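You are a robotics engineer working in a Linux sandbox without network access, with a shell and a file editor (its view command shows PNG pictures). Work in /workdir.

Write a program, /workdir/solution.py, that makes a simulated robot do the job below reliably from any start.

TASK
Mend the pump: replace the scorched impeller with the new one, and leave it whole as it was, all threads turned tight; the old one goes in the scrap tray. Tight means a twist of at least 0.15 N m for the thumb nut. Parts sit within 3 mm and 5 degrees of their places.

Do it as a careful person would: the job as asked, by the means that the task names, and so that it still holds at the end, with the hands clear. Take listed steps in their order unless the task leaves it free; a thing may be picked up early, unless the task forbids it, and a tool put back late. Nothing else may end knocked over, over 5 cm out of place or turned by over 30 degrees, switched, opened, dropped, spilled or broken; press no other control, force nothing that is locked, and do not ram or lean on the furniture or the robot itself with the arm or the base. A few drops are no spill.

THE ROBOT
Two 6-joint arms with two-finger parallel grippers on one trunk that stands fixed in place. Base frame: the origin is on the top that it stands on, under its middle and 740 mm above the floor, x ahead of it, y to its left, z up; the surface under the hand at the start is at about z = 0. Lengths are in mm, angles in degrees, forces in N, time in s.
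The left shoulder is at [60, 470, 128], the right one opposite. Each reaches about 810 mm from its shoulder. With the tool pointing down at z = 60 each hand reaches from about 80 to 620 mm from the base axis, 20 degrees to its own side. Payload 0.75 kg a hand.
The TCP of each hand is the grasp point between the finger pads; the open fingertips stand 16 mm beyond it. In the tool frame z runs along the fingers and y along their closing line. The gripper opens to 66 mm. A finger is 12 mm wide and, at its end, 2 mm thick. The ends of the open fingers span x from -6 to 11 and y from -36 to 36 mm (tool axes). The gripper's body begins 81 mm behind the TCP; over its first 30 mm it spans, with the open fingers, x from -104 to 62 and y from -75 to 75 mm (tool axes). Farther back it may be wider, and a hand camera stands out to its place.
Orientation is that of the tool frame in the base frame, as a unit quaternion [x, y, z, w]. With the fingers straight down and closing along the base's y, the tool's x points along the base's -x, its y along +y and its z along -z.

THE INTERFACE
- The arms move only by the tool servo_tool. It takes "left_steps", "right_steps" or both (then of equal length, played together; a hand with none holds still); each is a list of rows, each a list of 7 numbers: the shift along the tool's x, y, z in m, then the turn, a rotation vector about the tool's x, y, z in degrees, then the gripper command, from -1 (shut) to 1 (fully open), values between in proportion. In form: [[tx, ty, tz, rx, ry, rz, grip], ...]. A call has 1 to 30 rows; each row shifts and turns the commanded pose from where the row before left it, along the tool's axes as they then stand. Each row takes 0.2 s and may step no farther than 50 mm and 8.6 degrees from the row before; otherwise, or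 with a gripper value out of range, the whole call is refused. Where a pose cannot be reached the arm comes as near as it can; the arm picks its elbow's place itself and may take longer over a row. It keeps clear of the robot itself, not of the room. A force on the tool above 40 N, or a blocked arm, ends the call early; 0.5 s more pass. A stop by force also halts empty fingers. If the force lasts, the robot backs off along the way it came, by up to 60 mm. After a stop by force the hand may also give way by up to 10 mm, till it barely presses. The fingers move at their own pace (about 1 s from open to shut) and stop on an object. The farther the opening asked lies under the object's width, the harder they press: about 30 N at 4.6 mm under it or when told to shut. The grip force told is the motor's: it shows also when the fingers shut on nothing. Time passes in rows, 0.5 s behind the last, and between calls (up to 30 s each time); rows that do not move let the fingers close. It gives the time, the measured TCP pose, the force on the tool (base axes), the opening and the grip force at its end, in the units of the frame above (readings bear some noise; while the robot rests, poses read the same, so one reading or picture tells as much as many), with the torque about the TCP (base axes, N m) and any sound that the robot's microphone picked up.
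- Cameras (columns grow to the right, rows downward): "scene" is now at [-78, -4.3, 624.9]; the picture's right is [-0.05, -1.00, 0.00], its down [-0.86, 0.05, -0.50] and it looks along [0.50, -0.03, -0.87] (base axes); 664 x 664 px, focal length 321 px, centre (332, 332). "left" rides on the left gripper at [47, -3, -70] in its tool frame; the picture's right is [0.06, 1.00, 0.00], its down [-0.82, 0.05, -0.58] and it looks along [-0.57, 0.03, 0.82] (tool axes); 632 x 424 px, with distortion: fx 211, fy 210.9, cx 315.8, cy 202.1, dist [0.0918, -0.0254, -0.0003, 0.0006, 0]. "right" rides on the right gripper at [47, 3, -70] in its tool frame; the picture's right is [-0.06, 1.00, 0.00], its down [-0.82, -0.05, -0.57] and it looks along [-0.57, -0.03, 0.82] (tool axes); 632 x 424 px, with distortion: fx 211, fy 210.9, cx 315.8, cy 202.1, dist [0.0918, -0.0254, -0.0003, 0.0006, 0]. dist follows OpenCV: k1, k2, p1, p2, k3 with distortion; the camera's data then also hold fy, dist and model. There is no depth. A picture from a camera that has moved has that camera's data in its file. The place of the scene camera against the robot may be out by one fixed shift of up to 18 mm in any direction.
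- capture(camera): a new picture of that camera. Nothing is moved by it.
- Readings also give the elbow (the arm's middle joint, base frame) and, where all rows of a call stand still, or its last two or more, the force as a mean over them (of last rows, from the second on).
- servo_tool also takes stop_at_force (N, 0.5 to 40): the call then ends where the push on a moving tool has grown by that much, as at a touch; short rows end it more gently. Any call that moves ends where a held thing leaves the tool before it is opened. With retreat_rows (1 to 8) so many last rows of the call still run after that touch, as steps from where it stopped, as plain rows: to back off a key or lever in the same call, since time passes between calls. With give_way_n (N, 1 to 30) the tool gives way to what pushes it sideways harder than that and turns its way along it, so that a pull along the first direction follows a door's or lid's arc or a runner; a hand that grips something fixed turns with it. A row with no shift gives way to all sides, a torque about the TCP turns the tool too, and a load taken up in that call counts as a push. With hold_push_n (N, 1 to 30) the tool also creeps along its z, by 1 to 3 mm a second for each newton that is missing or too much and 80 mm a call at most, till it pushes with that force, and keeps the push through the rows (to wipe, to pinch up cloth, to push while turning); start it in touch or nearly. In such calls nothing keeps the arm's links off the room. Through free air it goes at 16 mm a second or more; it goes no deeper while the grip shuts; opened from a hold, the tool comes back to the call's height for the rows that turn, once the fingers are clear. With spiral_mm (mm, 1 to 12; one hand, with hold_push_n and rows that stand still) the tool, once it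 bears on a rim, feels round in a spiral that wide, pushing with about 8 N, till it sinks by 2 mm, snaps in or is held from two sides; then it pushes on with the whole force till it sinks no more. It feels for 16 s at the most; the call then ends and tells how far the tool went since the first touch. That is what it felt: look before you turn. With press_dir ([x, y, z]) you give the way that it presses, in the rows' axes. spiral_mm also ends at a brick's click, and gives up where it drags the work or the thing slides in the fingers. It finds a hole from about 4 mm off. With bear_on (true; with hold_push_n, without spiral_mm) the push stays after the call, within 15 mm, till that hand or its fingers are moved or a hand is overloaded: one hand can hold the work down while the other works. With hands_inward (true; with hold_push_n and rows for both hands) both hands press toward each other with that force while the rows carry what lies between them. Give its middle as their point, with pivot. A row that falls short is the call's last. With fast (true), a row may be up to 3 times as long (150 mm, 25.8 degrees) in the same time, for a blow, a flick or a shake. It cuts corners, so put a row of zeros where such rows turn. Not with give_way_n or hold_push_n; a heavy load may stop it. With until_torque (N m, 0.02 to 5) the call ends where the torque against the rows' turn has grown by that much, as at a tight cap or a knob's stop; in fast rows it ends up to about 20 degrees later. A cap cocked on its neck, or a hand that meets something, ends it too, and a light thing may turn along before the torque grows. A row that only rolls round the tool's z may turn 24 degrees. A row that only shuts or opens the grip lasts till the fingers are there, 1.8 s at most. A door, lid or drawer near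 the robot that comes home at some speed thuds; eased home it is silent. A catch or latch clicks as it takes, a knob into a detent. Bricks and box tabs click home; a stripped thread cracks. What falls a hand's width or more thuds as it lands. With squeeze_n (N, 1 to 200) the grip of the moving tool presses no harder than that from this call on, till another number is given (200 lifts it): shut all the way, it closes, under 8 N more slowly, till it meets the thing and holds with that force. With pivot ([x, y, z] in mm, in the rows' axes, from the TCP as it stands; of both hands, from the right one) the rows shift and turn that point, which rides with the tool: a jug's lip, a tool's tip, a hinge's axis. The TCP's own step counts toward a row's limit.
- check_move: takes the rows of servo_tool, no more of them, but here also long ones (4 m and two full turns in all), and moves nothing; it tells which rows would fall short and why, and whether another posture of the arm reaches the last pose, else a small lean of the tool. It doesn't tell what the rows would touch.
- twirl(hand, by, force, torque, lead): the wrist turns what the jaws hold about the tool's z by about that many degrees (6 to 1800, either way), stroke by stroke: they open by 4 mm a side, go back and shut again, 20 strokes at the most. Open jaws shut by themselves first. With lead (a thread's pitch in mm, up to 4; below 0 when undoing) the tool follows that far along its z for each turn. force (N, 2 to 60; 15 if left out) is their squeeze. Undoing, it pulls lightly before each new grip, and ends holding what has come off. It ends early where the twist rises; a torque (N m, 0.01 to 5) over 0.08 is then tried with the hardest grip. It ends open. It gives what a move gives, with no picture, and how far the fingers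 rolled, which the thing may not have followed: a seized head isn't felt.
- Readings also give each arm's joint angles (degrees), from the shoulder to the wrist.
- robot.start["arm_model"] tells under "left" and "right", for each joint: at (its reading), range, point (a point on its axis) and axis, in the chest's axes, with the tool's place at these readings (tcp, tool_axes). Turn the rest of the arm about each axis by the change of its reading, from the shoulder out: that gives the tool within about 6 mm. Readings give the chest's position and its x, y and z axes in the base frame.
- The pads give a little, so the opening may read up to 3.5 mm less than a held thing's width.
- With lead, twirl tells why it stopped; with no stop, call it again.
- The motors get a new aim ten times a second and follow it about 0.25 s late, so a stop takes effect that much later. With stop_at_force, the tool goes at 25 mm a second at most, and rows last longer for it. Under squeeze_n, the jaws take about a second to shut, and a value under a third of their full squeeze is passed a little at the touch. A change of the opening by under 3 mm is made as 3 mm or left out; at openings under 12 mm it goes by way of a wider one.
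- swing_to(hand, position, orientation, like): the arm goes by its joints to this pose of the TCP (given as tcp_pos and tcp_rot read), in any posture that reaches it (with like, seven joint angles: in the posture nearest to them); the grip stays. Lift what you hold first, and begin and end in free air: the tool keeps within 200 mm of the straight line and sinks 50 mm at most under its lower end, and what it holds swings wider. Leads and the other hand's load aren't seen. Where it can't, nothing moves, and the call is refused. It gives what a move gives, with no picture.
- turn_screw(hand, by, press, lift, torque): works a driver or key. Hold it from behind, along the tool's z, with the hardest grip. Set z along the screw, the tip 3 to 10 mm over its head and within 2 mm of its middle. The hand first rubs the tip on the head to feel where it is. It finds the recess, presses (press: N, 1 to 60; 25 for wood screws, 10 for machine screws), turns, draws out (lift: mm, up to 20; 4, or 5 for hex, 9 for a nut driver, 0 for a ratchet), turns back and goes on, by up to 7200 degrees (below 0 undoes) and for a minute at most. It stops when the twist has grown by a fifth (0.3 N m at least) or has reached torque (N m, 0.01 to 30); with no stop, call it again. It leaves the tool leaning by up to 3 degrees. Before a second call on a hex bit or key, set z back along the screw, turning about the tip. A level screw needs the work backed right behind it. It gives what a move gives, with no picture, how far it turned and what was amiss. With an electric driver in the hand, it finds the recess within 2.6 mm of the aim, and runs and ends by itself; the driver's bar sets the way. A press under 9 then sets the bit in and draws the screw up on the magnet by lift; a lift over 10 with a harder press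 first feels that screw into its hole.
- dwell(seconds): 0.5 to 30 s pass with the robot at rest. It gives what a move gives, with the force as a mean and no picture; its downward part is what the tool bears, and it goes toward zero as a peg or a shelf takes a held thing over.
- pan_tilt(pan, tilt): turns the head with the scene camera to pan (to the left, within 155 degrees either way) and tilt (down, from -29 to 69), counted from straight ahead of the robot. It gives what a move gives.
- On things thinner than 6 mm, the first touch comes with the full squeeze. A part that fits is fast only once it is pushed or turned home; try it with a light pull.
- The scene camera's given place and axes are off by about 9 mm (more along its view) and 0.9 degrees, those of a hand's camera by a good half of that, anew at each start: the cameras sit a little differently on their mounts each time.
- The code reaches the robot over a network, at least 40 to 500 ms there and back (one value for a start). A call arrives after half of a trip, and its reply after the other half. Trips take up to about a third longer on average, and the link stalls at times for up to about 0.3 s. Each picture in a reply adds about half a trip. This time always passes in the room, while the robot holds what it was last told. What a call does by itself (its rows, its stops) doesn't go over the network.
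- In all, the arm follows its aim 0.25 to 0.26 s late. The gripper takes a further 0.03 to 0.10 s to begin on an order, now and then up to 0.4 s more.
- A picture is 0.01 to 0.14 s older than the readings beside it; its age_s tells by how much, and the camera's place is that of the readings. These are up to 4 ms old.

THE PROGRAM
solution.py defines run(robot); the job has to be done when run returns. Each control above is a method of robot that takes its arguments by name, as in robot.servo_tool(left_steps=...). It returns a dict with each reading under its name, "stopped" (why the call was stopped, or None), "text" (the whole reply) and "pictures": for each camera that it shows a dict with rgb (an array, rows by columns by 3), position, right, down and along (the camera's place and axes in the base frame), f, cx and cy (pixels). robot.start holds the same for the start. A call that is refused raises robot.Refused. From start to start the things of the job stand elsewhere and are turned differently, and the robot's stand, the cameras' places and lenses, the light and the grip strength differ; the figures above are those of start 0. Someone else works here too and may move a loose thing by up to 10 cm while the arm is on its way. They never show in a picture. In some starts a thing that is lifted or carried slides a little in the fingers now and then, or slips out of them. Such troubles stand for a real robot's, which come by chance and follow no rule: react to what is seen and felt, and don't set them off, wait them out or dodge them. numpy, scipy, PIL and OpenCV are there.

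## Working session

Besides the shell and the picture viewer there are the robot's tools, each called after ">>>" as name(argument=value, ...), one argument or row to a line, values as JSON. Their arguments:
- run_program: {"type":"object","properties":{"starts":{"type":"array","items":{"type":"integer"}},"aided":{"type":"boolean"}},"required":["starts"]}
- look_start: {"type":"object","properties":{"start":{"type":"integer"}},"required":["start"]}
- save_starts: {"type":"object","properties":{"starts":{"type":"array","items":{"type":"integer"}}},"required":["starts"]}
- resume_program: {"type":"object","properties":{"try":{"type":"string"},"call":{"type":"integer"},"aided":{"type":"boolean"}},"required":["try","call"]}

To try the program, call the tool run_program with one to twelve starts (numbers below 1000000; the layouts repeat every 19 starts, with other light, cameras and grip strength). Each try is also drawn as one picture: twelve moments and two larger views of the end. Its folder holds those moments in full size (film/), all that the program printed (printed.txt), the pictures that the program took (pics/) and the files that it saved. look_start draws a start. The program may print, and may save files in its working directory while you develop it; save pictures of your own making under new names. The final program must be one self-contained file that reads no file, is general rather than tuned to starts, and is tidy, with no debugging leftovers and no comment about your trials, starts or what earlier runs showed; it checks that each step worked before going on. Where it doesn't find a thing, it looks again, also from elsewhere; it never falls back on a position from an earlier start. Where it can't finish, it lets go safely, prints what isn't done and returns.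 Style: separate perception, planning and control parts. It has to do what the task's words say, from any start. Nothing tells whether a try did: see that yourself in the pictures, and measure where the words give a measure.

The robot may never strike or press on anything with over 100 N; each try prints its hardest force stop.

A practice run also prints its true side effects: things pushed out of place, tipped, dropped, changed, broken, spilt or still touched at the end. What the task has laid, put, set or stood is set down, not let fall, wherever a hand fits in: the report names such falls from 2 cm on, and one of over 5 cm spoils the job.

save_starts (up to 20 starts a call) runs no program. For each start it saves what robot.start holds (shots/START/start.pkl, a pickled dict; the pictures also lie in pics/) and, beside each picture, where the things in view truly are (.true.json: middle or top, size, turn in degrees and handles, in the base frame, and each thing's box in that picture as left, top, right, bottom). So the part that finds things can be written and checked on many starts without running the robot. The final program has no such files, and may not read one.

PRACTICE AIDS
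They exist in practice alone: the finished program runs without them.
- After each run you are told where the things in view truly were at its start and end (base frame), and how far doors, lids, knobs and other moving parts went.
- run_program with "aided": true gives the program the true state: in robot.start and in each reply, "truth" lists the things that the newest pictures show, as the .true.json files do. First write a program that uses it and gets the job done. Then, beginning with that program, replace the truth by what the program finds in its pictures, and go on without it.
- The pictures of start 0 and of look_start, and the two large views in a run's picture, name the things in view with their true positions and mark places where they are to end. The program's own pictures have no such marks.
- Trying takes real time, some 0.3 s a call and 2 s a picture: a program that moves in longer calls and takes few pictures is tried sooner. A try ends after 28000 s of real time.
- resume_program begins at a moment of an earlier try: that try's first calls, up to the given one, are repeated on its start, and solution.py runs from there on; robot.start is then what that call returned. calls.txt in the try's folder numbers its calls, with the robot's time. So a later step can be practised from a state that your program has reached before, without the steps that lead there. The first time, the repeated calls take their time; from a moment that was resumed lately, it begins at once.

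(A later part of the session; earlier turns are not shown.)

```bash
cd /workdir && cat src/3_perception.py
```

```text
# ====================================================================================== perception

MAT_TINT = np.array([.75, 1, .89])      # the mat's colour in white light
COLOURS = {
    'green': lambda r, g, b: (r < .88 * g) & (b < 1.03 * g) & (g > 20),
    'blue': lambda r, g, b: (b > 1.25 * g) & (b > 1.6 * r) & (b > 30),
    'red': lambda r, g, b: (r > 1.35 * g) & (b > .82 * g) & (r > 30),
    'brown': lambda r, g, b: (r > 1.33 * g) & (r < 2.2 * g) & (b > .55 * g) & (b < .84 * g) & (r > 25),
    'brass': lambda r, g, b: (r > .98 * g) & (r < 1.45 * g) & (b < np.where(g > 200, .72, .57) * g) & (r > 25),
    'white': lambda r, g, b: (abs(b - g) < .12 * g) & (abs(r - g) < .11 * g) & (g > 100),
    'wood': lambda r, g, b: (r > .9 * g) & (r > 1.1 * b) & (r > 50),
}


def balanced(image):
    """The picture without its colour cast, which the mat gives away."""
    pixels = image[::4, ::4].reshape(-1, 3)
    r, g, b = pixels.T
    mat = pixels[(r < .85 * g) & (b < 1.03 * g) & (g > 30)]
    if len(mat) < 200:
        return image
    return image * (MAT_TINT / np.median(mat / mat[:, 1:2], 0)).astype(np.float32)


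class View:
    """A picture with its lens, the camera's pose, and a mask of the pixels to leave out."""

    def __init__(self, picture):
        self.image = balanced(cv2.GaussianBlur(picture['rgb'].astype(np.float32), (0, 0), .6))
        self.focal = np.array([picture['f'], picture.get('fy', picture['f'])])
        self.centre = np.array([picture['cx'], picture['cy']])
        self.dist = np.array(picture.get('dist', np.zeros(5)), float)
        axes = np.column_stack([picture['right'], picture['down'], picture['along']])
        self.pose = make(Rotation.from_matrix(axes).as_matrix(), picture['position'])
        self.hidden = np.zeros(self.image.shape[:2], np.uint8)
        self._edge_maps = None

    @property
    def eye(self):
        return self.pose[:3, 3]

    def depth(self, points):
        return (np.asarray(points) - self.eye) @ self.pose[:3, 2]

    def project(self, points):
        p = apply(inv(self.pose), points)
        x, y = np.clip(p[..., :2].T / np.maximum(p[..., 2], 1), -1.9, 1.9)
        k1, k2, p1, p2, k3 = self.dist
        r2 = x * x + y * y
        s = np.minimum(r2, 3.2)
        k = 1 + s * (k1 + s * (k2 + s * k3))
        u = x * k + 2 * p1 * x * y + p2 * (r2 + 2 * x * x)
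        v = y * k + p1 * (r2 + 2 * y * y) + 2 * p2 * x * y
        return np.stack([u, v], -1) * self.focal + self.centre

    def rays(self, pixels):
        K = np.array([[self.focal[0], 0, self.centre[0]], [0, self.focal[1], self.centre[1]], [0, 0, 1]])
        xy = cv2.undistortPoints(np.asarray(pixels, float).reshape(-1, 1, 2), K, self.dist)[:, 0]
        return unit(np.column_stack([xy, np.ones(len(xy))])) @ self.pose[:3, :3].T

    def on_level(self, pixels, z):
        """Where the pixels' rays meet the level z."""
        rays = self.rays(pixels)
        return self.eye + rays * ((z - self.eye[2]) / np.minimum(rays[:, 2], -.05))[:, None]

    def shows(self, pixels, margin=3):
        size = np.array(self.hidden.shape[::-1])
        inside = ((pixels > margin) & (pixels < size - 1 - margin)).all(1)
        u, v = np.where(inside[:, None], np.rint(pixels), 0).astype(int).T
        return inside & (self.hidden[v, u] == 0)

    def sample(self, pixels):
        u, v = np.moveaxis(np.asarray(pixels, np.float32), -1, 0).copy()
        return cv2.remap(self.image, u, v, cv2.INTER_LINEAR, borderMode=cv2.BORDER_REPLICATE)

    def mask(self, colour):
        return (COLOURS[colour](*np.moveaxis(self.image, -1, 0)) & (self.hidden == 0)).astype(np.uint8)

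    def _hide(self, polygon):
        polygon = [np.rint(polygon).astype(np.int32)]
        cv2.fillPoly(self.hidden, polygon, 1)
        cv2.polylines(self.hidden, polygon, True, 1, 4)

    def hide(self, shape, T):
        for hull in shape.hulls:
            self._hide(cv2.convexHull(self.project(apply(T, hull)).astype(np.float32))[:, 0])

    def hide_fingers(self, tool, gap):
        for corners in finger_shape(gap).hulls:
            p = self.project(apply(tool, corners))
            self._hide([*p[:3], p[2] + 600 * unit(p[3] - p[2]), p[0] + 600 * unit(p[4] - p[0])])

    def edge_maps(self, bins=8):
        """For each direction, how clearly an edge with that normal passes near each pixel."""
        if self._edge_maps is None:
            gx, gy = (cv2.Sobel(self.image, cv2.CV_32F, *d, scale=1 / 8) for d in ((1, 0), (0, 1)))
            xx, yy, xy = (gx * gx).sum(2), (gy * gy).sum(2), (gx * gy).sum(2)
            strength, angle = (xx + yy) / (xx + yy + 100), np.arctan2(2 * xy, xx - yy)
            self._edge_maps = []
            for k in range(bins):
                m = strength * np.maximum(np.cos(angle - 2 * np.pi * k / bins), 0) ** 2
                m = cv2.dilate(m.astype(np.float32), np.ones((2, 2), np.uint8))
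                m = cv2.GaussianBlur(m, (0, 0), 1)
                self._edge_maps.append(m - .7 * cv2.blur(m, (15, 15)))
        return self._edge_maps


class Fit(NamedTuple):
    pose: np.ndarray
    share: float    # of the model's edge points that lie on edges of the picture
    count: int

    def holds(self, share, count=12):
        return self.share >= share and self.count >= count


def best_of(fits):
    return max(fits, key=lambda fit: fit.share * fit.count / (fit.count + 10), default=Fit(None, 0, 0))


def outline(view, shape, T):
    """The shape's edge points that the view shows, with their pixels and their normals there."""
    points, tangents = shape.edges(apply(inv(T), view.eye))
    pixels = view.project(apply(T, points))
    along = view.project(apply(T, points + .1 * tangents)) - pixels
    keep = view.shows(pixels) & (np.hypot(*along.T) > .02) & (view.depth(apply(T, points)) > 10)
    return points[keep], pixels[keep], unit(along[keep])[:, ::-1] * [-1, 1]


def edges_near(view, pixels, normals, reach, count=3, floor=5.):
    """Offsets and strengths of the sharpest changes of colour along each normal."""
    s = np.arange(-reach - 1, reach + 1.01, .5)
    line = pixels[:, None] + s[None, :, None] * normals[:, None]
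    along = (normals[:, ::-1] * [1, -1])[:, None]
    strip = sum(view.sample(line + k * along) for k in (-1, 0, 1)) / 3
    slope = np.linalg.norm(strip[:, 2:] - strip[:, :-2], axis=2)
    before, here, after = slope[:, :-2], slope[:, 1:-1], slope[:, 2:]
    peaks = np.where((here >= before) & (here > after) & (here > floor), here, 0)
    offsets = s[2:-2] + .25 * (before - after) / np.minimum(before - 2 * here + after, -1e-6)
    best = np.argsort(-peaks, 1)[:, :count]
    strengths = np.take_along_axis(peaks, best, 1)
    return np.where(strengths > 0, np.take_along_axis(offsets, best, 1), 1e3), strengths


def fit_edges(sights, T, centre, spread, reaches=(5, 3, 2, 1.5), prior=None):
    """Moves pose T till the edges of each (view, shape) lie on those of the picture.

    spread tells how far off the prior (T if left out) may be: sideways, in height, tilt and yaw.
    reaches tells how many pixels around each edge are searched, round by round.
    """
    prior = T if prior is None else prior
    side, height, tilt, yaw = spread
    stiffness = 1 / np.r_[side, side, height, np.radians([tilt, tilt, yaw])] ** 2
    for reach in reaches:
        seen = [(view, *outline(view, shape, T)) for view, shape in sights]
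        seen = [sight for sight in seen if len(sight[1])]
        if sum(len(sight[1]) for sight in seen) < 8:
            return Fit(T, 0, 0)
        pixels, normals = (np.vstack([sight[k] for sight in seen]) for k in (2, 3))
        offsets, strengths = map(np.vstack, zip(*[edges_near(v, p, n, reach) for v, _, p, n in seen]))

        def across(pose):
            moved = np.vstack([view.project(apply(pose, points)) for view, points, *_ in seen])
            return ((moved - pixels) * normals).sum(1)

        J = np.column_stack([across(nudged(T, d, centre)) / d.sum() for d in np.diag([.05] * 3 + [1e-3] * 3)])
        for width in np.geomspace(reach * .6, max(.45, reach * .15), 6):
            gaps = offsets - across(T)[:, None]
            scores = strengths / (strengths + 15) / (1 + (gaps / width) ** 2) ** 2
            chosen = np.arange(len(gaps)), scores.argmax(1)
            miss, weight = gaps[chosen], scores[chosen] / width ** 2
            back = inv(T) @ prior
            pull = np.r_[apply(back, centre) - centre, rotvec(back[:3, :3])]
            step = np.linalg.solve(J.T @ (J * weight[:, None]) + np.diag(stiffness),
                                   J.T @ (weight * miss) + stiffness * pull)
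            T = nudged(T, step, centre)
    hits = abs(miss) < .8
    return Fit(T, float(hits.mean()), int(hits.sum()))


def slide(view, shape, poses, centre, radius, keep=4):
    """Slides each pose's outline over the picture by up to radius pixels; gives the best poses."""
    maps = [np.pad(m, radius) for m in view.edge_maps()]
    size, found = 2 * radius + 1, []
    for T in poses:
        _, pixels, normals = outline(view, shape, T)
        if len(pixels) < 8:
            continue
        bins = np.rint(np.arctan2(normals[:, 1], normals[:, 0]) / np.pi * len(maps)).astype(int) % len(maps)
        score = sum(maps[k][v:v + size, u:u + size] for (u, v), k in zip(np.rint(pixels).astype(int), bins))
        dv, du = np.unravel_index(score.argmax(), score.shape)
        middle = apply(T, centre)
        ray = view.rays(view.project(middle) + [du - radius, dv - radius])[0]
        moved = view.eye + ray * view.depth(middle) / view.depth(view.eye + ray)
        found.append((score.max() / (len(pixels) + 10), shifted(T, moved - middle)))
    return [T for _, T in sorted(found, key=lambda item: -item[0])[:keep]]


def along_sight(view, T, centre, distances):
    ray = unit(apply(T, centre) - view.eye)
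    return [shifted(T, ray * d) for d in distances]


def colour_places(view, part, least=.2):
    """Poses for the part, upright on the mat, wherever a patch of its colour has a likely size."""
    mask = cv2.morphologyEx(view.mask(part.colour), cv2.MORPH_CLOSE, np.ones((3, 3), np.uint8))
    places = []
    for contour in cv2.findContours(mask, cv2.RETR_EXTERNAL, cv2.CHAIN_APPROX_NONE)[0]:
        if len(contour) < 8:
            continue
        rim = view.on_level(contour[:, 0], MAT_Z + part.middle)[:, :2].astype(np.float32)
        middle, (length, width), yaw = cv2.minAreaRect(rim)
        if length < width:
            length, width, yaw = width, length, yaw + 90
        if least < cv2.contourArea(rim) / part.area < 3 and length < 4 * min(width, part.radius):
            places.append(at(*middle, MAT_Z, yaw))
    return places


def find_mat(view):
    """The pose and the half sizes of the green mat; its x axis points away from the robot."""
    contours = cv2.findContours(view.mask('green'), cv2.RETR_EXTERNAL, cv2.CHAIN_APPROX_NONE)[0]
    if not contours:
        return None
    rim = view.on_level(max(contours, key=cv2.contourArea)[:, 0], MAT_Z)
    middle, size, yaw = cv2.minAreaRect(rim[:, :2].astype(np.float32))
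    quarters = round(yaw / 90)
    half = np.roll(size, quarters) / 2
    return (at(*middle, MAT_Z, yaw - 90 * quarters), half) if half.min() > 100 else None


def find_pump(view, shape, is_on_mat):
    """The whole pump in a picture from afar, found by its white housing."""
    fits = []
    for place in colour_places(view, HOUSING):
        top = view.on_level(view.project(apply(place, HOUSING.centre)), HOUSING_SEAT[2, 3] + HOUSING.middle)[0]
        if is_on_mat(top):
            turns = [at(*top[:2], 0, yaw) for yaw in range(0, 360, 10)]
            fits += [fit_edges([(view, shape)], T, MOTOR_CENTRE, (10, 10, 1, 10), (3, 2, 1.5))
                     for T in slide(view, shape, turns, MOTOR_CENTRE, 12, keep=6)]
    return best_of(fits)


def find_pump_near(view, shape, pose):
    """The pump, whole or not, in a picture from afar, up to two hands' widths from a pose."""
    turns = [pose @ at(x, y, 0, yaw) for x in (-60, 60) for y in (-60, 60) for yaw in range(-48, 49, 8)]
    return best_of(fit_edges([(view, shape)], T, MOTOR_CENTRE, (10, 10, 1, 10), (3, 2, 1.5))
                   for T in slide(view, shape, [pose, *turns], MOTOR_CENTRE, 40, keep=10))


def track_pump(view, shape, pose, leeway=0):
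    """The pump near a known pose. With leeway, it is searched for that many pixels around."""
    if not leeway:
        return fit_edges([(view, shape)], pose, MOTOR_CENTRE, (3, 3, .8, 1.5), (6, 4, 2, 1.5))
    turns = [T @ at(yaw=yaw) for T in along_sight(view, pose, MOTOR_CENTRE, range(-24, 25, 8))
             for yaw in (-9, -4.5, 0, 4.5, 9)]
    return best_of(fit_edges([(view, shape)], T, MOTOR_CENTRE, (30, 30, 10, 20), (6, 4, 2, 1.5))
                   for T in slide(view, shape, turns, MOTOR_CENTRE, leeway))


def track_part(view, part, pose, spread, leeway=0):
    """A part near a known pose. With leeway, it is also searched for that many pixels around."""
    seeds = [pose]
    if leeway:
        seeds += slide(view, part.shape, along_sight(view, pose, part.centre, (-6, 0, 6)), part.centre, leeway, 2)
    return best_of(fit_edges([(view, part.shape)], T, part.centre, spread) for T in seeds)


def levelled(view, part, fit):
    """The fit made upright, unless the part clearly leans."""
    if fit.count and tilt_of(fit.pose) < part.plumb:
        return track_part(view, part, part.stood(fit.pose), (5, 5, .3, 5))
    return fit


def fallen_poses(view, part, place):
    """The ways in which the part may lie on the mat after a fall, in the line of sight to the place."""
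    pixel, poses = view.project(apply(place, part.centre)), []
    for (tilt, spin), yaw in itertools.product(part.falls, range(0, 360, 15)):
        T = part.laid(at(yaw=yaw) @ pitched(tilt) @ at(yaw=spin))
        middle = apply(T, part.centre)
        poses.append(shifted(T, view.on_level(pixel, middle[2])[0] - middle))
    return poses


def find_part(view, part, place):
    """A part near a place, however it lies. It is taken to stand upright unless another pose fits clearly better."""
    def best_fit(poses, tilt, keep):
        return best_of(fit_edges([(view, part.shape)], T, part.centre, (10, 10, tilt, 15), (6, 5, 4, 3, 2, 1.5))
                       for T in slide(view, part.shape, poses, part.centre, 30, keep))

    places = along_sight(view, place, part.centre, (-6, 2, 10))
    best = best_fit([T @ at(yaw=yaw) for T in places for yaw in range(0, part.symmetry, 6)], 1, 6)
    if best.count and not best.holds(.82):
        turns = [at(yaw=yaw_of(inv(place) @ best.pose) + yaw) for yaw in (-12, -6, 0, 6, 12)]
        leans = np.vstack([circle(np.radians(angle), n) for angle, n in ((3, 4), (8, 6), (16, 8), (28, 10))])
        leaning = best_fit([nudged(T @ turn, np.r_[0, 0, 0, lean], part.centre)
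                            for T in places[:2] for turn in turns for lean in leans], 12, 6)
        if leaning.count and leaning.count > best.count * (1 + tilt_of(leaning.pose) / 100):
            best = leaning
    if not best.holds(.92):
        fallen = best_fit(fallen_poses(view, part, place), 8, 16)
        if fallen.count * fallen.share > 1.15 * best.count * best.share:
            best = fallen
    return levelled(view, part, best)


def colour_share(view, part, pose):
    """How much of the part's outline, as far as it is in sight, is filled with its colour."""
    inside = np.zeros_like(view.hidden)
    for hull in part.shape.hulls:
        cv2.fillConvexPoly(inside, cv2.convexHull(np.rint(view.project(apply(pose, hull))).astype(np.int32)), 1)
    inside &= view.hidden == 0
    return (inside & view.mask(part.colour)).sum() / max(inside.sum(), 1)


def clutter(view):
    """Points of the mat's level where the picture shows wood: pegs, rails and the bench."""
    return view.on_level(np.argwhere(view.mask('wood'))[:, ::-1], MAT_Z)[:, :2]


def find_fingers(sights):
    """Where the fingers truly are, in the frame of the tool as read; sights are (view, gap)."""
    sights = [(view, finger_shape(gap)) for view, gap in sights]
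    (view, shape), tips, told = sights[-1], np.array([0, 0, 10.]), np.eye(4)
    seeds = slide(view, shape, along_sight(view, told, tips, range(-16, 21, 2)), tips, 35)
    return best_of(fit_edges(sights, T, view.eye, (6, 6, .4, .4), (4, 3, 2), told) for T in seeds)
```

```bash
cd /workdir && cat src/4_control.py src/5_planning.py
```

```text
# ========================================================================================= control

class Arm:
    """The kinematics of one arm, for its six joints that move. Joint angles are in radians."""

    MOVING = [0, 1, 3, 4, 5, 6]

    def __init__(self, start, side):
        model, chest = start['arm_model'][side], np.array(start['chest position'])
        self.side = side
        self.home = np.radians(model['at'])[self.MOVING]
        self.limits = np.radians(model['range'])[self.MOVING]
        self.points = np.array(model['point'])[self.MOVING] + chest
        self.axes = unit(np.array(model['axis'])[self.MOVING])
        self.span = np.linalg.norm(np.diff(self.points[[1, 2, 4]], axis=0), axis=1).sum()
        self.tool = make(Rotation.from_matrix(np.transpose(model['tool_axes'])).as_matrix(), model['tcp'] + chest)

    def forward(self, q):
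        """The tool's pose and its Jacobian."""
        T, axes, points = np.eye(4), [], []
        for axis, point, angle in zip(self.axes, self.points, q - self.home):
            axes.append(T[:3, :3] @ axis)
            points.append(apply(T, point))
            R = rot(axis * angle)
            T = T @ make(R, point - R @ point)
        T = T @ self.tool
        return T, np.vstack([np.cross(axes, T[:3, 3] - points).T, np.transpose(axes)])

    def pose(self, q):
        return self.forward(q)[0]

    def _miss(self, q, T):
        pose, J = self.forward(q)
        return np.r_[T[:3, 3] - pose[:3, 3], rotvec(T[:3, :3] @ pose[:3, :3].T)], J

    def inverse(self, T, q):
        """The joint angles near q that come closest to pose T."""
        weight = np.array([1, 1, 1, 200, 200, 200.])
        for _ in range(30):
            miss, J = self._miss(q, T)
            J = J * weight[:, None]
            step = np.linalg.solve(J.T @ J + np.eye(6), J.T @ (miss * weight))
            q = q + step * .3 / max(.3, abs(step).max())
            if abs(step).max() < 1e-6:
                break
        return q

    def solve(self, T):
        """Joint angles for T in the usual posture, and how many degrees the joints have to spare."""
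        q = self.inverse(T, self.home)
        q[5] = (q[5] + np.pi) % (2 * np.pi) - np.pi
        spare = np.degrees(np.minimum(q - self.limits[:, 0], self.limits[:, 1] - q))
        return q, spare if abs(offset(self.pose(q), T)).max() < .5 else np.full(6, -1.)

    def measured(self, reply):
        """The joint angles, sharpened by the finer reading of the tool's pose."""
        q = np.radians(reply[self.side + '_joint angles'])[self.MOVING]
        T = make(Rotation.from_quat(reply[self.side + '_tcp_rot']).as_matrix(), reply[self.side + '_tcp_pos'])
        miss, J = self._miss(q, T)
        weight = 1 / np.array([.05, .05, .05, 6e-4, 6e-4, 6e-4]) ** 2
        return q + np.linalg.solve(J.T @ (J * weight[:, None]) + np.eye(6) / 6e-4 ** 2, J.T @ (weight * miss))


class Hand:
    """Moves one hand, and makes up for its soft, sticking joints and for the errors of its readings.

    read is the tool's pose as the motors tell it and aim the pose commanded; pose is where the
    fingers truly are, as last corrected by sight.
    """

    SLACK = np.radians([.18, 1., .42, .13, .18, .15])      # each joint trails its aim by this much
    SAG = np.radians([0, -.65, .2, 0, -.1, 0])             # and needs this lead to bear the arm
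    JITTER = np.radians([.08, .15, .18, .1, .13, .12])     # and ends a move this far off
    JOINT_SETS = [np.array(s, bool) for s in itertools.product((0, 1), repeat=6)][1:]
    OPEN = 66.

    def __init__(self, robot, side):
        self.robot, self.side, self.arm = robot, side, Arm(robot.start, side)
        self.outward = 1 if side == 'left' else -1
        self.load = self.hold = None        # the thing in the fingers and its pose in the tool's frame
        self.heard = ''
        self._note(robot.start)
        self.aim, self.bias, self.gap_order = self.read, self.SAG, self.OPEN
        self.mount = inv(self.read) @ View(robot.start['pictures'][side]).pose
        self.shift, self.turn = np.zeros(3), np.eye(3)
        self.calibrated = self.parked = False

    @property
    def pose(self):
        return make(self.turn @ self.read[:3, :3], self.read[:3, 3] + self.shift)

    @property
    def load_pose(self):
        return self.pose @ self.hold

    @property
    def blocked(self):
        return abs(self.force[2]) > 9 or np.hypot(*self.force[:2]) > 13

    def _as_read(self, T):
        return make(self.turn.T @ T[:3, :3], T[:3, 3] - self.shift)

    def correct(self, pose):
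        """Takes this to be where the tool truly is."""
        self.shift, self.turn = pose[:3, 3] - self.read[:3, 3], pose[:3, :3] @ self.read[:3, :3].T

    def spare(self, T):
        """How many degrees each joint has to spare at pose T; below zero if T is out of reach."""
        return self.arm.solve(self._as_read(T))[1]

    def reaches(self, *poses):
        return all(self.spare(T).min() > 6 for T in poses)

    def roll_to(self, T):
        """By how many degrees the wrist has to roll to get to pose T."""
        return abs(np.degrees(self.arm.solve(self._as_read(T))[0][5] - self.q[5]))

    def look(self, hide_fingers=True):
        view = View(self.robot.capture(camera=self.side)['pictures'][self.side])
        view.pose = self.pose @ self.mount
        if hide_fingers:
            view.hide_fingers(self.pose, self.gap)
        return view

    def calibrate(self):
        """Finds how the camera sits against the fingers, from pictures of them at three gaps."""
        sights = []
        for gap in (14, 40, self.OPEN):
            self.grip(gap)
            view = self.look(hide_fingers=False)
            view.pose = self.mount
            sights.append((view, self.gap))
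        fingers = find_fingers(sights)
        self.calibrated = fingers.holds(.6)
        if self.calibrated:
            self.mount = inv(fingers.pose) @ self.mount

    def _note(self, reply):
        self.q = self.arm.measured(reply)
        self.read = self.arm.pose(self.q)
        self.gap = reply[self.side + '_finger_gap']
        self.force = np.array(reply[self.side + '_wrist_force'])
        self.twist = reply[self.side + '_torque'][2]
        self.heard += ''.join(line for line in reply['text'].split('\n') if line.startswith('heard'))

    def _send(self, rows, **options):
        """Plays rows of (shift, turn, gap) in the tool's axes. Gives False if a stop on torque ended them."""
        self.parked = False
        for first in range(0, len(rows), 30):
            steps, aim = [], self.aim
            for shift, turn, gap in rows[first:first + 30]:
                steps.append([float(x) for x in (*np.round(np.divide(shift, 1000), 4), *turn, gap / 33 - 1)])
                aim = aim @ make(rot(np.radians(turn)), shift)
            try:
                reply = self.robot.servo_tool(**{self.side + '_steps': steps}, **options)
            except self.robot.Refused as refusal:
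                raise Mishap(f'a move was refused: {refusal}')
            self._note(reply)
            cut_short = reply['stopped'] or 'out of reach' in reply['text']
            self.aim, self.bias = (self.read, self.SAG) if cut_short else (aim, self.bias)
            if self.load and self.gap < self.load.part.gap - 6:
                lost, self.load = self.load, None
                lost.pose = self.pose @ self.hold
                raise Slip(lost)
            if cut_short and 'until_torque' in options:
                return False
            if cut_short:
                raise Mishap(f'the {self.side} arm was stopped: {reply["stopped"] or "out of reach"}')
        return True

    def _play(self, aims):
        rows, aim = [], self.aim
        for goal in aims:
            for T in between(aim, goal, 45, 8):
                step = inv(aim) @ T
                shift, turn = np.round(step[:3, 3], 1), np.round(np.degrees(rotvec(step[:3, :3])), 2)
                rows.append((shift, turn, self.gap_order))
                aim = aim @ make(rot(np.radians(turn)), shift)
        self._send(rows)

    def route(self, T, step=20):
        """The poses on the straight way to T, with the wrist rolling within its range."""
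        goal, spare = self.arm.solve(self._as_read(T))
        if spare.min() < 2:
            raise Mishap(f'the {self.side} arm cannot reach its goal')
        start, way = self.pose[:3, 3], T[:3, 3] - self.pose[:3, 3]
        turn = max(np.degrees(abs(goal - self.q)[[0, 3, 4, 5]].max()), np.linalg.norm(offset(self.pose, T)[3:]))
        n = int(np.ceil(max(np.linalg.norm(way) / step, turn / 7, 1)))
        return [make(self.turn @ self.arm.pose(self.q + t * (goal - self.q))[:3, :3], start + t * way)
                for t in np.arange(1, n + 1) / n]

    def follow(self, poses, free=True):
        """Runs through the poses, each joint's aim leading by its slack. free: nothing will be touched."""
        path = [self.q]
        for T in poses:
            path.append(self.arm.inverse(self._as_read(T), path[-1]))
        aims, lead = [], np.zeros(6)
        for i in range(1, len(path)):
            ahead = path[min(i + 1, len(poses))] - path[i - 1]
            lead = np.where(abs(ahead) > 2e-4, np.sign(ahead) * self.SLACK, lead)
            if i == 1 and len(poses) > 1:
                aims.append(self.arm.pose(path[0] + self.bias + .8 * lead))
            aims.append(self.arm.pose(path[i] + self.bias + lead))
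        self._play(aims)
        if free:
            self.bias = self.bias + .3 * np.clip(path[-1] - self.q, -.03, .03)

    def move(self, T, step=20, free=True):
        self.follow(self.route(T, step), free)

    def settle(self, T, tolerance, tries=10):
        """Nudges the joints that help most, till the tool is at T within the tolerance or is blocked."""
        scale = np.repeat(tolerance, [2, 1, 2, 1])
        for _ in range(tries):
            if self.blocked or within(offset(self.pose, T), tolerance):
                break
            miss = offset(self.read, self._as_read(T)) / scale
            J = self.arm.forward(self.q)[1] * (np.repeat([1, 180 / np.pi], 3) / scale)[:, None]
            options = []
            for joints in self.JOINT_SETS:
                step = np.zeros(6)
                step[joints] = np.linalg.lstsq(J[:, joints], miss, rcond=None)[0]
                left_over = ((miss - J @ step) ** 2).sum() + .3 * ((J * self.JITTER)[:, joints] ** 2).sum()
                options.append((left_over, step))
            step = min(options, key=lambda option: option[0])[1]
            goal = self.q + step
            self._play([self.arm.pose(goal + self.bias + .8 * np.sign(step) * self.SLACK)])
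            self.bias = self.bias + .5 * np.clip(goal - self.q, -.02, .02)

    def push(self, shift, turn=(0, 0, 0)):
        """Shifts the aim and turns it about the load's foot. Gives how far the tool followed in height."""
        before, R = self.pose[2, 3], rot(np.radians(turn))
        lever = self.pose[:3, 3] - self.load_pose[:3, 3] if self.load else np.zeros(3)
        self._play([make(R @ self.aim[:3, :3], self.aim[:3, 3] + shift + R @ lever - lever)])
        return abs(self.pose[2, 3] - before)

    def relax(self):
        """Takes the aim back to where the tool is, so that it presses on nothing."""
        self._play([self.arm.pose(self.q + self.bias)])

    def roll(self, steps, **options):
        """Rolls about the tool's axis by steps of (angle, gap)."""
        done = self._send([((0, 0, 0), (0, 0, angle), gap) for angle, gap in steps], **options)
        self.gap_order = steps[-1][1]
        return done

    def grip(self, gap):
        self.roll([(0, gap)])

    def release(self, opening):
        self.relax()
        self.load = None
        self.grip(opening)


# ======================================================================================== planning

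FALLEN = 35             # a thing that leans by more has fallen over
TOUCH = 2.5             # N beyond the arm's friction


@dataclass(eq=False)
class Thing:
    """A loose thing: on its seat in the pump's frame, or else last seen at pose."""
    part: Part
    seat: np.ndarray = None
    pose: np.ndarray = None


class Block(NamedTuple):
    """An obstacle: a rectangle, widened by a radius, that reaches up to a top."""
    pose: np.ndarray
    top: float
    radius: float = 0
    half: tuple = (0, 0)

    def distances(self, points):
        out = abs(apply(inv(upright(self.pose)), points)[:, :2]) - self.half
        return np.hypot(*np.maximum(out, 0).T) + np.minimum(out.max(1), 0) - self.radius


@dataclass
class World:
    """What is known of the bench."""
    pump: np.ndarray = None
    mat: np.ndarray = None
    mat_half: np.ndarray = None
    clutter: np.ndarray = None      # points of the mat's level that are better kept away from
    nuts: list = field(default_factory=lambda: [Thing(NUT, seat) for seat in NUT_SEATS])
    housing: Thing = field(default_factory=lambda: Thing(HOUSING, HOUSING_SEAT))
    old: Thing = field(default_factory=lambda: Thing(OLD_IMPELLER, IMPELLER_SEAT))
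    new: Thing = field(default_factory=lambda: Thing(NEW_IMPELLER))
    tray: Thing = field(default_factory=lambda: Thing(TRAY))

    @property
    def things(self):
        return [*self.nuts, self.housing, self.old, self.new, self.tray]

    def pose_of(self, thing):
        return thing.pose if thing.seat is None else self.pump @ thing.seat

    def inset(self, point):
        """How far the point lies inside the mat."""
        return (self.mat_half - abs(apply(inv(self.mat), point)[:2])).min()

    def from_clutter(self, points):
        return cKDTree(self.clutter).query(points[..., :2])[0]

    def avoid(self, points):
        self.clutter = np.vstack([self.clutter, points[..., :2]])

    def pump_shape(self, unsure=None):
        """The motor with all that sits on it; the edges of the unsure thing are left out."""
        shape = Shape().join(MOTOR, at())
        for thing in self.things:
            if thing.seat is not None:
                shape.join(thing.part.shape, thing.seat, edges=thing is not unsure)
        return shape

    def blocks(self, *ignored):
        blocks = [Block(self.pump, 25, half=(55, 70)), Block(self.pump @ at(y=-30), 58, half=(24, 30)),
                  Block(self.pump, 89, 36), *(Block(self.pump @ at(*stud), STUD_TOP, 9) for stud in STUDS)]
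        for thing in self.things:
            pose = self.pose_of(thing)
            if pose is None or thing in ignored:
                continue
            top = apply(pose, thing.part.hull)[:, 2].max()
            if thing.part is HOUSING:
                blocks += [Block(pose, top, 14), Block(pose, top - 29, 56),
                           Block(pose @ at(x=-50), top - 32, half=(18, 10))]
            elif thing.part is TRAY:
                blocks.append(Block(pose, top, half=(60, 48)))
            else:
                blocks.append(Block(thing.part.stood(pose), top, thing.part.radius))
        return blocks

    def landing(self, thing):
        """Where a thing comes down if it falls straight from its pose."""
        place = thing.part.stood(thing.pose)
        tops = [block.top for block in self.blocks(thing) if block.distances(place[None, :3, 3])[0] < 0]
        return at(*place[:2, 3], min(max(tops, default=MAT_Z), place[2, 3]))

    def walls(self):
        """What the hand must keep off: the robot's mast and the leaflet that leans back behind the mat."""
        return [Block(at(), 2000, 45),
                *(Block(self.mat @ at(x=self.mat_half[0] + 114 + .7 * low), top, half=(100, 900))
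                  for low, top in ((0, 60), (60, 120), (120, 2000)))]

    def within_bounds(self, point):
        """Whether a loose thing may lie here: on the mat or near it, but not behind it."""
        return self.inset(point) > -130 and apply(inv(self.mat), point)[0] < self.mat_half[0] + 10

    def in_tray(self, thing):
        return thing.pose is not None and self.tray.pose is not None and bool(
            np.all(abs(apply(inv(self.tray.pose), thing.pose[:3, 3])[:2]) < (42, 30)))


def tool_at(height, yaw):
    """The tool pointing down, with its fingertips at this height."""
    return at(z=height + TIP, yaw=yaw) @ np.diag([-1., 1, -1, 1])


def fingertips(gap):
    return np.array([[PAD[0], side * (gap / 2 + 1), TIP] for side in (1, -1)])


def gripper_points(gap):
    """Points on the outside of the gripper, in the tool's frame."""
    points = []
    for back in range(0, 97, 8):
        widths = np.clip([-2.5 - .38 * back, PAD[0], 9.5 + .25 * back], -28, 28)
        sides = np.outer((1, -1), (gap / 2, gap / 2 + min(2 + .43 * back, 27))).ravel()
        points += itertools.product(widths, sides, [TIP - back])
    points += itertools.product((-25, 0, 25), np.linspace(-77, 77, 11), [-80])
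    points += itertools.product((38, 50, 62), (-10, 10), [-72])
    points += itertools.product(np.linspace(-115, -45, 6), (-30, -10, 10, 30), (-100, -150))
    return np.vstack([points, circle(45, 12) + [0, 0, -200]])


def hand_points(hand):
    points = gripper_points(hand.gap)
    if hand.load:
        points = np.vstack([points, apply(hand.hold, hand.load.part.hull)])
    return points


def clearance(points, blocks):
    return min(np.maximum(block.distances(points), points[:, 2] - block.top).min() for block in blocks)


def lift_needed(points, blocks, margin=18, floor=40):
    lifts = [floor - points[:, 2].min()]
    for block in blocks:
        over = block.distances(points) < margin + 6
        if over.any():
            lifts.append(block.top + margin - points[over, 2].min())
    return max(lifts)


def plan_way(hand, goal, blocks):
    """Poses that lead to the goal over all blocks, and no higher than that takes."""
    poses, points = [hand.pose, *hand.route(goal)], hand_points(hand)
    lowest = min(hand.pose[2, 3], goal[2, 3])
    heights = np.array([max(lowest, T[2, 3] + lift_needed(apply(T, points), blocks)) for T in poses])
    heights[[0, -1]] = np.maximum(heights[[0, -1]], [hand.pose[2, 3], goal[2, 3]])
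    steps = np.arange(len(poses))
    heights = (heights - 22 * abs(steps[:, None] - steps)).max(1)
    way = [raised(T, z - T[2, 3]) for T, z in zip(poses, heights)]
    rise = between(hand.pose, way[0], 12, 7) if heights[0] > hand.pose[2, 3] + 1 else []
    drop = between(way[-1], goal, 12, 7) if heights[-1] > goal[2, 3] + 1 else []
    return rise + way[1:] + drop


def over_mat(tool, gap):
    """How far the hand keeps off the mat, even if it leans a few degrees more than is known."""
    points = gripper_points(gap)
    return (apply(tool, points)[:, 2] - MAT_Z - .13 * (TIP - points[:, 2])).min()


def pick_pose(hand, world, options, points, blocks, lift, extra_costs=None):
    """Of the tool's poses, the one to take: within reach, clear of all blocks and with little roll.

    It has to be within reach when drawn back by lift, too. Gives its index, or None.
    """
    def cost(i):
        T = options[i]
        room = min(clearance(apply(backed(T, h), points), blocks + walls) for h in (0, lift))
        extra = 0 if extra_costs is None else extra_costs[i]
        return 30 * max(0, 18 - room) + hand.roll_to(T) / 3 + 3 * max(0, 25 - hand.spare(T)[5]) + extra

    walls = world.walls()
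    usable = [i for i, T in enumerate(options)
              if hand.reaches(T, backed(T, lift)) and clearance(apply(T, points), walls) > 0]
    return min(usable, key=cost, default=None)


def hover_lift(part):
    """How far over its grip the hand stands to look at a part."""
    return part.height - part.hold + 32


def most_level(pose, grips):
    """Those grips in which the fingers close most nearly on a level line."""
    slopes = np.array([abs((pose @ grip)[2, 1]) for grip in grips])
    return list(itertools.compress(grips, slopes < slopes.min() + .1))


def fallen_grips(part, pose):
    """Grips across the waist of a part that has fallen over, with the fingers clear of the mat."""
    lying, grips = part.laid(pose), []
    for grip in most_level(pose, [at(z=part.hold + 4, yaw=yaw) @ pitched(pitch) @ at(*-PAD)
                                  for yaw in range(0, 360, 15) for pitch in range(0, 360, 10)]):
        rise = max(0, 1.5 - over_mat(lying @ grip, part.opening))
        if rise < 4.5:
            grips.append(inv(lying) @ raised(lying @ grip, rise))
    return grips


def grip_cost(part, grip):
    """Grips from straight above are best; on the housing with the camera over the outlet, where two studs show."""
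    return 4 * skew_of(grip) + (400 * (1 + np.cos(np.arctan2(grip[1, 0], grip[0, 0]))) if part is HOUSING else 0)


def plan_grip(hand, world, thing):
    """The tool's pose in the thing's frame for gripping it, or None."""
    part, pose = thing.part, world.pose_of(thing)
    if tilt_of(pose) > FALLEN:
        grips = fallen_grips(part, pose)
    else:
        grips = most_level(pose, [tool_at(part.hold, yaw) for yaw in part.grips])
    tools, costs, blocks = [pose @ grip for grip in grips], [grip_cost(part, grip) for grip in grips], []
    if grips and thing.seat is None:
        room = world.from_clutter(np.array([apply(T, fingertips(part.opening)) for T in tools])).min(1)
        costs, blocks = costs + 10 * np.maximum(0, 18 - room), world.blocks(thing)
    best = pick_pose(hand, world, tools, gripper_points(part.opening), blocks, hover_lift(part), costs)
    return None if best is None else grips[best]


def plan_put(hand, world, places, blocks):
    """Of the places for the hand's load, the one to take, or None."""
    part = hand.load.part
    best = pick_pose(hand, world, [T @ inv(hand.hold) for T in places], gripper_points(part.opening), blocks, 60)
    return None if best is None else places[best]


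def plan_set_down(hand, world, spot, blocks):
    """How to put the load on a spot of the mat: upright, or as nearly so as the hand can turn it. Or None."""
    part, grip = hand.load.part, inv(hand.hold)
    for lean in np.arange(0, max(skew_of(grip), 1), 5):
        leaning = part.laid(make(rot(np.radians(lean) * unit(np.cross([0, 0, 1], grip[:3, 2]) + 1e-9)), 0), 0)
        if skew_of(grip) < FALLEN or over_mat(spot @ leaning @ grip, part.opening) > -1:
            place = plan_put(hand, world, [T @ leaning for T in turns_of(spot, 30)], blocks)
            if place is not None:
                return place
    return None


def giving_way(force, limit=3):
    """The shift that eases a sideways force."""
    return .3 * beyond(force[:2], limit)


def plan_push(part, miss, force, home):
    """The next shift and turn of a load on its way down to a seat, which it misses by this offset.

    Where it bears on a rim it is kept there lightly and drawn across the middle, till it drops in.
    """
    bears = force[2] > TOUCH
    if miss[2] < part.entry - 5:
        sideways = giving_way(force)
    else:
        sideways = .4 * beyond(force[:2], 5) - (unit(miss[:2]) if bears else .5 * miss[:2])
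    if bears and not home:
        down = np.clip(.4 * (2.5 * TOUCH - force[2]), -2, 1.5)
    else:
        down = 1 if -1 < miss[2] - part.entry < 4 and np.hypot(*miss[:2]) > .8 else 3
    return [*sideways, -down], -.3 * beyond(miss[3:], .5)


def turns_of(pose, step):
    return [pose @ at(yaw=yaw) for yaw in range(0, 360, step)]


def ease(hand, poses):
    """How easily the hand gets to the poses of its TCP, pointing down: the least joint reserve."""
    return min(hand.spare(make(tool_at(0, 0)[:3, :3], T[:3, 3]))[:5].min() for T in poses)


def plan_parking(world, thing, hands):
    """A free spot on the mat, near the pump and within easy reach of all these hands. Or None.

    Nuts leave the best spot for the housing free.
    """
    part, blocks = thing.part, world.blocks(thing)
    if part is NUT and world.housing.seat is not None:
        reserved = plan_parking(world, world.housing, hands)
        blocks += [] if reserved is None else [Block(reserved, 0, HOUSING.radius)]
    grid = np.mgrid[-world.mat_half[0]:world.mat_half[0]:10, -world.mat_half[1]:world.mat_half[1]:10]
    spots = apply(world.mat, np.pad(grid.reshape(2, -1).T, ((0, 0), (0, 1))))
    for hand in hands:
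        spots = spots[np.hypot(*(spots - hand.arm.points[0])[:, :2].T) < hand.arm.span]
    inset = np.array([world.inset(spot) for spot in spots]) - part.radius
    room = np.min([block.distances(spots) for block in blocks], 0) - part.radius
    tidy = world.from_clutter(spots) - part.radius
    from_pump = np.hypot(*(spots - world.pump[:3, 3])[:, :2].T)
    wishes = (inset, 40), (room, 42), (tidy, 25), (from_pump, 150)
    cost = from_pump + 20 * sum(np.maximum(0, wanted - value) for value, wanted in wishes)
    for margin, reserve in ((0, 20), (0, 10), (-.25 * part.radius, 10)):
        for i in np.argsort(cost):
            spot = at(*spots[i])
            tools = [raised(spot, part.hold + TIP + h) for h in (0, 70)]
            if min(inset[i], room[i] - 10, tidy[i] - 4) > margin and all(ease(h, tools) > reserve for h in hands):
                return spot
    return None
```

```bash
cd /workdir && sed -n 1,380p src/6_job.py
```

```text
# ========================================================================================= the job

ROUGH, FINE = (1., 1.5, 1.2, 2.), (.55, .8, .8, 1.)
STROKE = 96             # the roll of one stroke on a nut
SNAG = 9                # a pull of so many N is more than a loose part takes
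HEAVY = 16              # a little more than this pull lifts the motor
PRESS = 32              # more than any push fit takes
TIGHT = .25             # N m beyond the wrist's friction


class Bench:
    """Finds, takes, carries and puts things, and keeps the world up to date."""

    def __init__(self, robot):
        self.robot, self.world = robot, World()
        self.hands = [Hand(robot, 'left'), Hand(robot, 'right')]
        self.scene_shift = np.zeros(3)

    # ---- getting about

    def travel(self, hand, goal, *ignored):
        hand.follow(plan_way(hand, goal, self.world.blocks(hand.load, *ignored)))

    def rest(self, hand):
        if hand.parked:
            return
        goal = at(270, 390 * hand.outward) @ tool_at(230, 0)
        if self.world.pump is None:
            hand.move(goal)
        else:
            self.travel(hand, goal)
        hand.parked = True

    def engage(self, hand):
        """Clears the bench for this hand. Before its first work it is calibrated on the pump."""
        for other in self.hands:
            if other is not hand:
                self.rest(other)
        if not hand.calibrated:
            self.calibrate(hand)
            self.hover_over_pump(hand)

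    def calibrate(self, hand):
        for roll in (0, 50, -100):
            if roll:
                hand.move(hand.pose @ at(yaw=roll))
            hand.calibrate()
            if hand.calibrated:
                return
        raise Trouble(f'the {hand.side} camera does not make out its fingers')

    def hover_over_pump(self, hand):
        """Looks at the pump from above, or from as near as the hand gets, and corrects the hand by it."""
        top = max(block.top for block in self.world.blocks())
        views = [at(*self.world.pump[:2, 3]) @ at(y=hand.outward * aside) @ tool_at(top + height, yaw)
                 for aside in (0, 60, 120, 180) for height in (45, 25) for yaw in (0, 180, 30, -30)]
        for view in itertools.islice(filter(hand.reaches, views), 0, 8, 2):
            self.travel(hand, view)
            if self.fix(hand, hand.look(), leeway=70):
                return
        raise PumpLost('the pump is not seen from above')

    # ---- seeing

    def scene(self):
        view = View(self.robot.capture(camera='scene')['pictures']['scene'])
        view.pose = shifted(view.pose, self.scene_shift)
        return view

    def head_turns(self):
        """Scene views, one after the other, each with the head turned elsewhere."""
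        yield self.scene()
        for pan, tilt in ((0, 58), (25, 55), (-25, 55), (0, 58)):
            self.robot.pan_tilt(pan=pan, tilt=tilt)
            yield self.scene()

    def survey(self):
        """Finds mat, pump, tray and new impeller, and gives the hand that suits the pump best."""
        world = self.world
        for hand in self.hands:
            self.rest(hand)
        for view in self.head_turns():
            mat = find_mat(view)
            if mat:
                world.mat, world.mat_half = mat
                pump = find_pump(view, world.pump_shape(), lambda point: world.inset(point) > 0)
                if pump.holds(.5, 60):
                    break
        else:
            raise Trouble('the pump is not found')
        world.pump = at(*pump.pose[:2, 3], 0, yaw_of(pump.pose))
        hand = max(self.hands, key=lambda h: ease(h, [raised(world.pump @ seat, 70) for seat in NUT_SEATS]))
        self.engage(hand)
        world.pump = shifted(world.pump, -hand.shift * [1, 1, 0])
        hand.shift = hand.shift * [0, 0, 1]
        self.scene_shift = world.pump[:3, 3] - pump.pose[:3, 3]
        view.pose = shifted(view.pose, self.scene_shift)
        world.mat, world.mat_half = find_mat(view)
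        for thing in (world.tray, world.new):
            thing.pose = next(iter(self.candidates(view, thing)), None)
        world.clutter = clutter(view)
        return hand

    def relocate_pump(self):
        """Looks for the pump all around its last place."""
        world = self.world
        for hand in self.hands:
            self.rest(hand)
        for view in self.head_turns():
            fit = find_pump_near(view, world.pump_shape(), world.pump)
            if fit.holds(.5, 40):
                top = view.on_level(view.project(apply(fit.pose, MOTOR_CENTRE)), MOTOR_CENTRE[2])[0]
                pump = at(*top[:2], 0, yaw_of(fit.pose))
                if not within(offset(pump, world.pump), (15, 1, 1, 6)):
                    world.pump = pump
                return
        raise Trouble('the pump is not found')

    def fix(self, hand, view, unsure=None, leeway=0):
        """Corrects the hand's pose, and the view's, by the pump in the view."""
        shape, pump = self.world.pump_shape(unsure), self.world.pump
        fit = track_pump(view, shape, pump, leeway)
        if not leeway and not fit.holds(.6, 40):
            fit = best_of([fit, track_pump(view, shape, pump, 30)])
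        if fit.holds(.5, 30):
            hand.correct(pump @ inv(fit.pose) @ hand.pose)
            view.pose = hand.pose @ hand.mount
        return fit.holds(.5, 30)

    def see_pump(self, hand, unsure=None, leeway=0):
        view = self.see_load(hand) if hand.load else hand.look()
        if not self.fix(hand, view, unsure, leeway):
            raise PumpLost('the pump is not seen clearly')
        return view

    def see_load(self, hand):
        """Measures how the load sits in the fingers. Gives the view, with the load masked."""
        view, part = hand.look(), hand.load.part
        fit = track_part(view, part, hand.load_pose, (2, 3, 3, 3))
        if not fit.holds(.65):
            slid = [hand.pose @ at(z=depth) @ hand.hold for depth in np.arange(0, part.height - part.hold, 5)]
            fit = best_of([fit, *(track_part(view, part, T, (6, 6, 15, 15), leeway=20) for T in slid)])
        if not fit.holds(.45):
            raise Mishap(f'the {part.name} is not seen in the fingers')
        hand.hold = inv(hand.pose) @ fit.pose
        view.hide(part.shape, fit.pose)
        return view

    def candidates(self, view, thing):
        """Where the view shows the thing's colour and no other known thing is; the likeliest first."""
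        world = self.world
        others = [world.pose_of(other) for other in world.things if other is not thing and other.part is thing.part]
        for other in world.things:
            if other.seat is not None:
                view.hide(other.part.shape, world.pose_of(other))
        view.hide(MOTOR, world.pump)
        places = [T for T in colour_places(view, thing.part) if world.within_bounds(T[:3, 3])
                  and all(pose is None or apart(T, pose) > 20 for pose in others)]
        last = world.pump if thing.pose is None else thing.pose
        return sorted(places, key=lambda T: apart(T, last) - 2 * min(0, world.inset(T[:3, 3])))

    def spot(self, hand, thing):
        """Looks for a loose thing from where the hand is, and notes its pose if it is found."""
        view, part = self.see_load(hand) if hand.load else hand.look(), thing.part
        seen = view.hidden.copy()
        places = self.candidates(view, thing)[:3]
        view.hidden = seen
        if thing.pose is not None and all(apart(place, thing.pose) > 15 for place in places):
            places.append(part.stood(thing.pose))
        for place in places:
            fit = find_part(view, part, place)
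            if fit.holds(.55, 20) and colour_share(view, part, fit.pose) > .4:
                thing.pose = fit.pose
                return True
        return False

    def search(self, thing):
        """Finds a thing that is not where it was: by the scene camera, then from above."""
        world = self.world
        for hand in self.hands:
            if not hand.load:
                self.rest(hand)
        last = world.pump if thing.pose is None else thing.pose
        grid = [world.mat @ at(x, y) for x in (-160, -40, 80) for y in range(-300, 301, 150)]
        places = self.candidates(self.scene(), thing)[:3] + sorted([last, *grid], key=lambda T: apart(T, last))
        for place in places:
            hand = next((h for h in self.hands if h.load), None) or max(self.hands, key=lambda h: ease(h, [place]))
            self.engage(hand)
            height = MAT_Z + thing.part.height + 55 + thing.part.radius
            views = [at(*place[:2, 3]) @ tool_at(height, yaw) for yaw in range(0, 360, 45)]
            blocks = world.blocks(hand.load)
            views = [raised(T, max(0, lift_needed(apply(T, hand_points(hand)), blocks))) for T in views]
            best = pick_pose(hand, world, views, hand_points(hand), [], 0)
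            if best is not None:
                self.travel(hand, views[best])
                if self.spot(hand, thing):
                    return
        raise Trouble(f'the {thing.part.name} is not found')

    # ---- taking and putting

    def close_in(self, hand, thing, grip, watch):
        """Brings the open fingers round the thing; watch() looks and updates what is known."""
        part = thing.part
        for back, tolerance in ((min(part.height - part.hold + 6, 30), ROUGH), (0, FINE)):
            def goal():
                return self.world.pose_of(thing) @ backed(grip, back)

            hand.move(goal(), step=4)
            for _ in range(5):
                hand.settle(goal(), tolerance)
                if hand.blocked or not back:
                    hand.relax()
                watch()
                if within(offset(hand.pose, goal()), 2 * np.array(tolerance)):
                    break
            else:
                raise Mishap(f'the fingers do not get round the {part.name}')

    def shut_on(self, hand, thing):
        hand.grip(0)
        if abs(hand.gap - thing.part.gap) > 3:
            raise Mishap(f'the fingers shut to {hand.gap} mm on the {thing.part.name}')

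    def carry(self, hand, thing, tool):
        """Notes that the thing is in the fingers, which gripped it at this pose of the tool."""
        hand.load, hand.hold = thing, inv(tool) @ self.world.pose_of(thing)
        thing.seat = thing.pose = None

    def reach_on_pump(self, hand, thing, grip):
        self.engage(hand)
        hand.grip(thing.part.opening)
        self.travel(hand, raised(self.world.pose_of(thing) @ grip, hover_lift(thing.part)))
        self.see_pump(hand, leeway=40)

    def pick_up(self, thing, preferred):
        """Takes a loose thing from the bench, with the preferred hand if it can. Gives the hand."""
        world, part = self.world, thing.part
        if thing.pose is None:
            self.search(thing)
        for _ in range(8):
            for hand in sorted(self.hands, key=lambda h: h is not preferred):
                grip = plan_grip(hand, world, thing)
                if grip is not None:
                    break
            else:
                raise Trouble(f'the {part.name} is out of reach')
            self.engage(hand)
            if hand.gap_order != part.opening:
                hand.grip(part.opening)
            self.travel(hand, thing.pose @ backed(grip, hover_lift(part)), thing)
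            if not self.spot(hand, thing):
                self.search(thing)
                continue
            grip = plan_grip(hand, world, thing)
            if grip is not None and within(offset(backed(hand.pose, -hover_lift(part)), thing.pose @ grip),
                                           (12, 15, 14, 20)):
                break
        else:
            raise Mishap(f'the {part.name} does not stay put')

        def watch():
            view = hand.look()
            fit = levelled(view, part, track_part(view, part, thing.pose, (4, 4, 4, 5), leeway=10))
            if not fit.holds(.5):
                raise Mishap(f'the {part.name} is no longer between the fingers')
            thing.pose = fit.pose

        try:
            self.close_in(hand, thing, grip, watch)
            self.shut_on(hand, thing)
        except Mishap:
            world.avoid(apply(thing.pose @ grip, fingertips(part.opening)))
            raise
        self.carry(hand, thing, hand.pose)
        hand.move(raised(hand.pose, 30), step=6)
        self.see_load(hand)
        return hand

    def fetch(self, thing, hands):
        """Gets a loose thing into one of these hands, gripped from its top.

        It is put down and taken anew if it has to be turned up, or handed over by the other hand.
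        """
        for _ in range(8):
            hand = next((h for h in self.hands if h.load is thing), None) or self.pick_up(thing, hands[0])
            if hand in hands and skew_of(hand.hold) < 20:
                return hand
            self.park(hand, [hand] if hand in hands else self.hands)
        raise Trouble(f'the {thing.part.name} cannot be taken by its top')

    @staticmethod
    def lower(hand, limit):
        """Lowers the load till it bears, or else to the limit. Gives whether it bears."""
        free = [hand.force[2]]
        while hand.load_pose[2, 3] > limit and len(free) < 100:
            if hand.push([0, 0, -2.5]) < 1.5 and hand.force[2] > np.median(free) + 3:
                return True
            free.append(min(hand.force[2], np.median(free) + 2))
        return False

    def set_down(self, hand, place):
        """Lowers the load onto its place, lets go, rises and sees how it lies."""
        thing, part = hand.load, hand.load.part
        hand.move(raised(place, 12) @ inv(hand.hold), step=5)
        if not self.lower(hand, place[2, 3] - 25):
            raise Mishap(f'the {part.name} finds nothing to stand on')
        if hand.load_pose[2, 3] > place[2, 3] + 10:
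            self.world.avoid(place[:3, 3])
            raise Mishap(f'something lies where the {part.name} is to go')
        thing.pose = hand.load_pose
        hand.release(part.opening)
        hand.move(raised(hand.pose, hover_lift(part)), step=6)
        if not self.spot(hand, thing):
            self.search(thing)

    def park(self, hand, hands):
        """Puts the load on a free spot of the mat that these hands reach."""
        world, thing = self.world, hand.load
        spot = plan_parking(world, thing, hands)
        place = None if spot is None else plan_set_down(hand, world, spot, world.blocks(thing))
        if place is None:
            raise Trouble(f'there is no spot to put the {thing.part.name} down')
        self.travel(hand, raised(place, 32) @ inv(hand.hold))
        self.see_load(hand)
        self.set_down(hand, place)

    def insert(self, hand, seat, depth, force=-np.inf):
        """Lowers the load, guided by pictures, till it is at most depth over its seat and bears with the force."""
        part, goal = hand.load.part, self.world.pump @ seat

        def over(height):
            return raised(goal, height) @ inv(hand.hold)

        self.travel(hand, over(part.entry + 22))
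        self.see_pump(hand, leeway=40)
        hand.settle(over(part.entry + 20), FINE, tries=5)
        self.see_pump(hand)
        hand.move(over(part.entry + 9), step=2)
        friction, stalls = [hand.force[2]], 0
        for _ in range(80):
            self.see_pump(hand)
            miss = offset(goal, hand.load_pose)
            if miss[2] > part.entry + 2:
                friction.append(hand.force[2])
            push, home = hand.force - [0, 0, np.median(friction)], miss[2] < depth
            if home and push[2] > force:
                return
            stalls += not home and push[2] > TOUCH
            if stalls > 24:
                break
            hand.push(*plan_push(part, miss, push, home))
        raise Mishap(f'the {part.name} sticks {miss[2]:.1f} mm over its seat')

    def press_home(self, hand, thing):
        """Presses straight on the middle of the thing, with the shut fingertips, till it is heard to snap on."""
        def snapped():
            return hand.heard.rfind('snap') > hand.heard.rfind('pop')

        part = thing.part
        grip = plan_grip(hand, self.world, thing)
        top = self.world.pose_of(thing) @ raised(grip, part.height - part.hold) @ at(x=-PAD[0])
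        hand.grip(0)
        for height in (9, 2.5):
            hand.move(raised(top, height), step=4)
            self.see_pump(hand, unsure=thing)
            hand.settle(raised(top, height), FINE)
        for _ in range(30):
            miss = offset(hand.pose, top)
            if snapped() or miss[2] > 5:
                break
            sideways = giving_way(hand.force, 1) if hand.force[2] > 2 * TOUCH else .7 * miss[:2]
            hand.push([*sideways, -2.5 if hand.force[2] < PRESS else 0], .5 * miss[3:])
        hand.relax()
        hand.move(raised(top, 12), step=4, free=False)
        hand.grip(part.opening)
        if not snapped():
            raise Mishap(f'the {part.name} does not snap on')

    def draw_off(self, hand, thing, limit):
```

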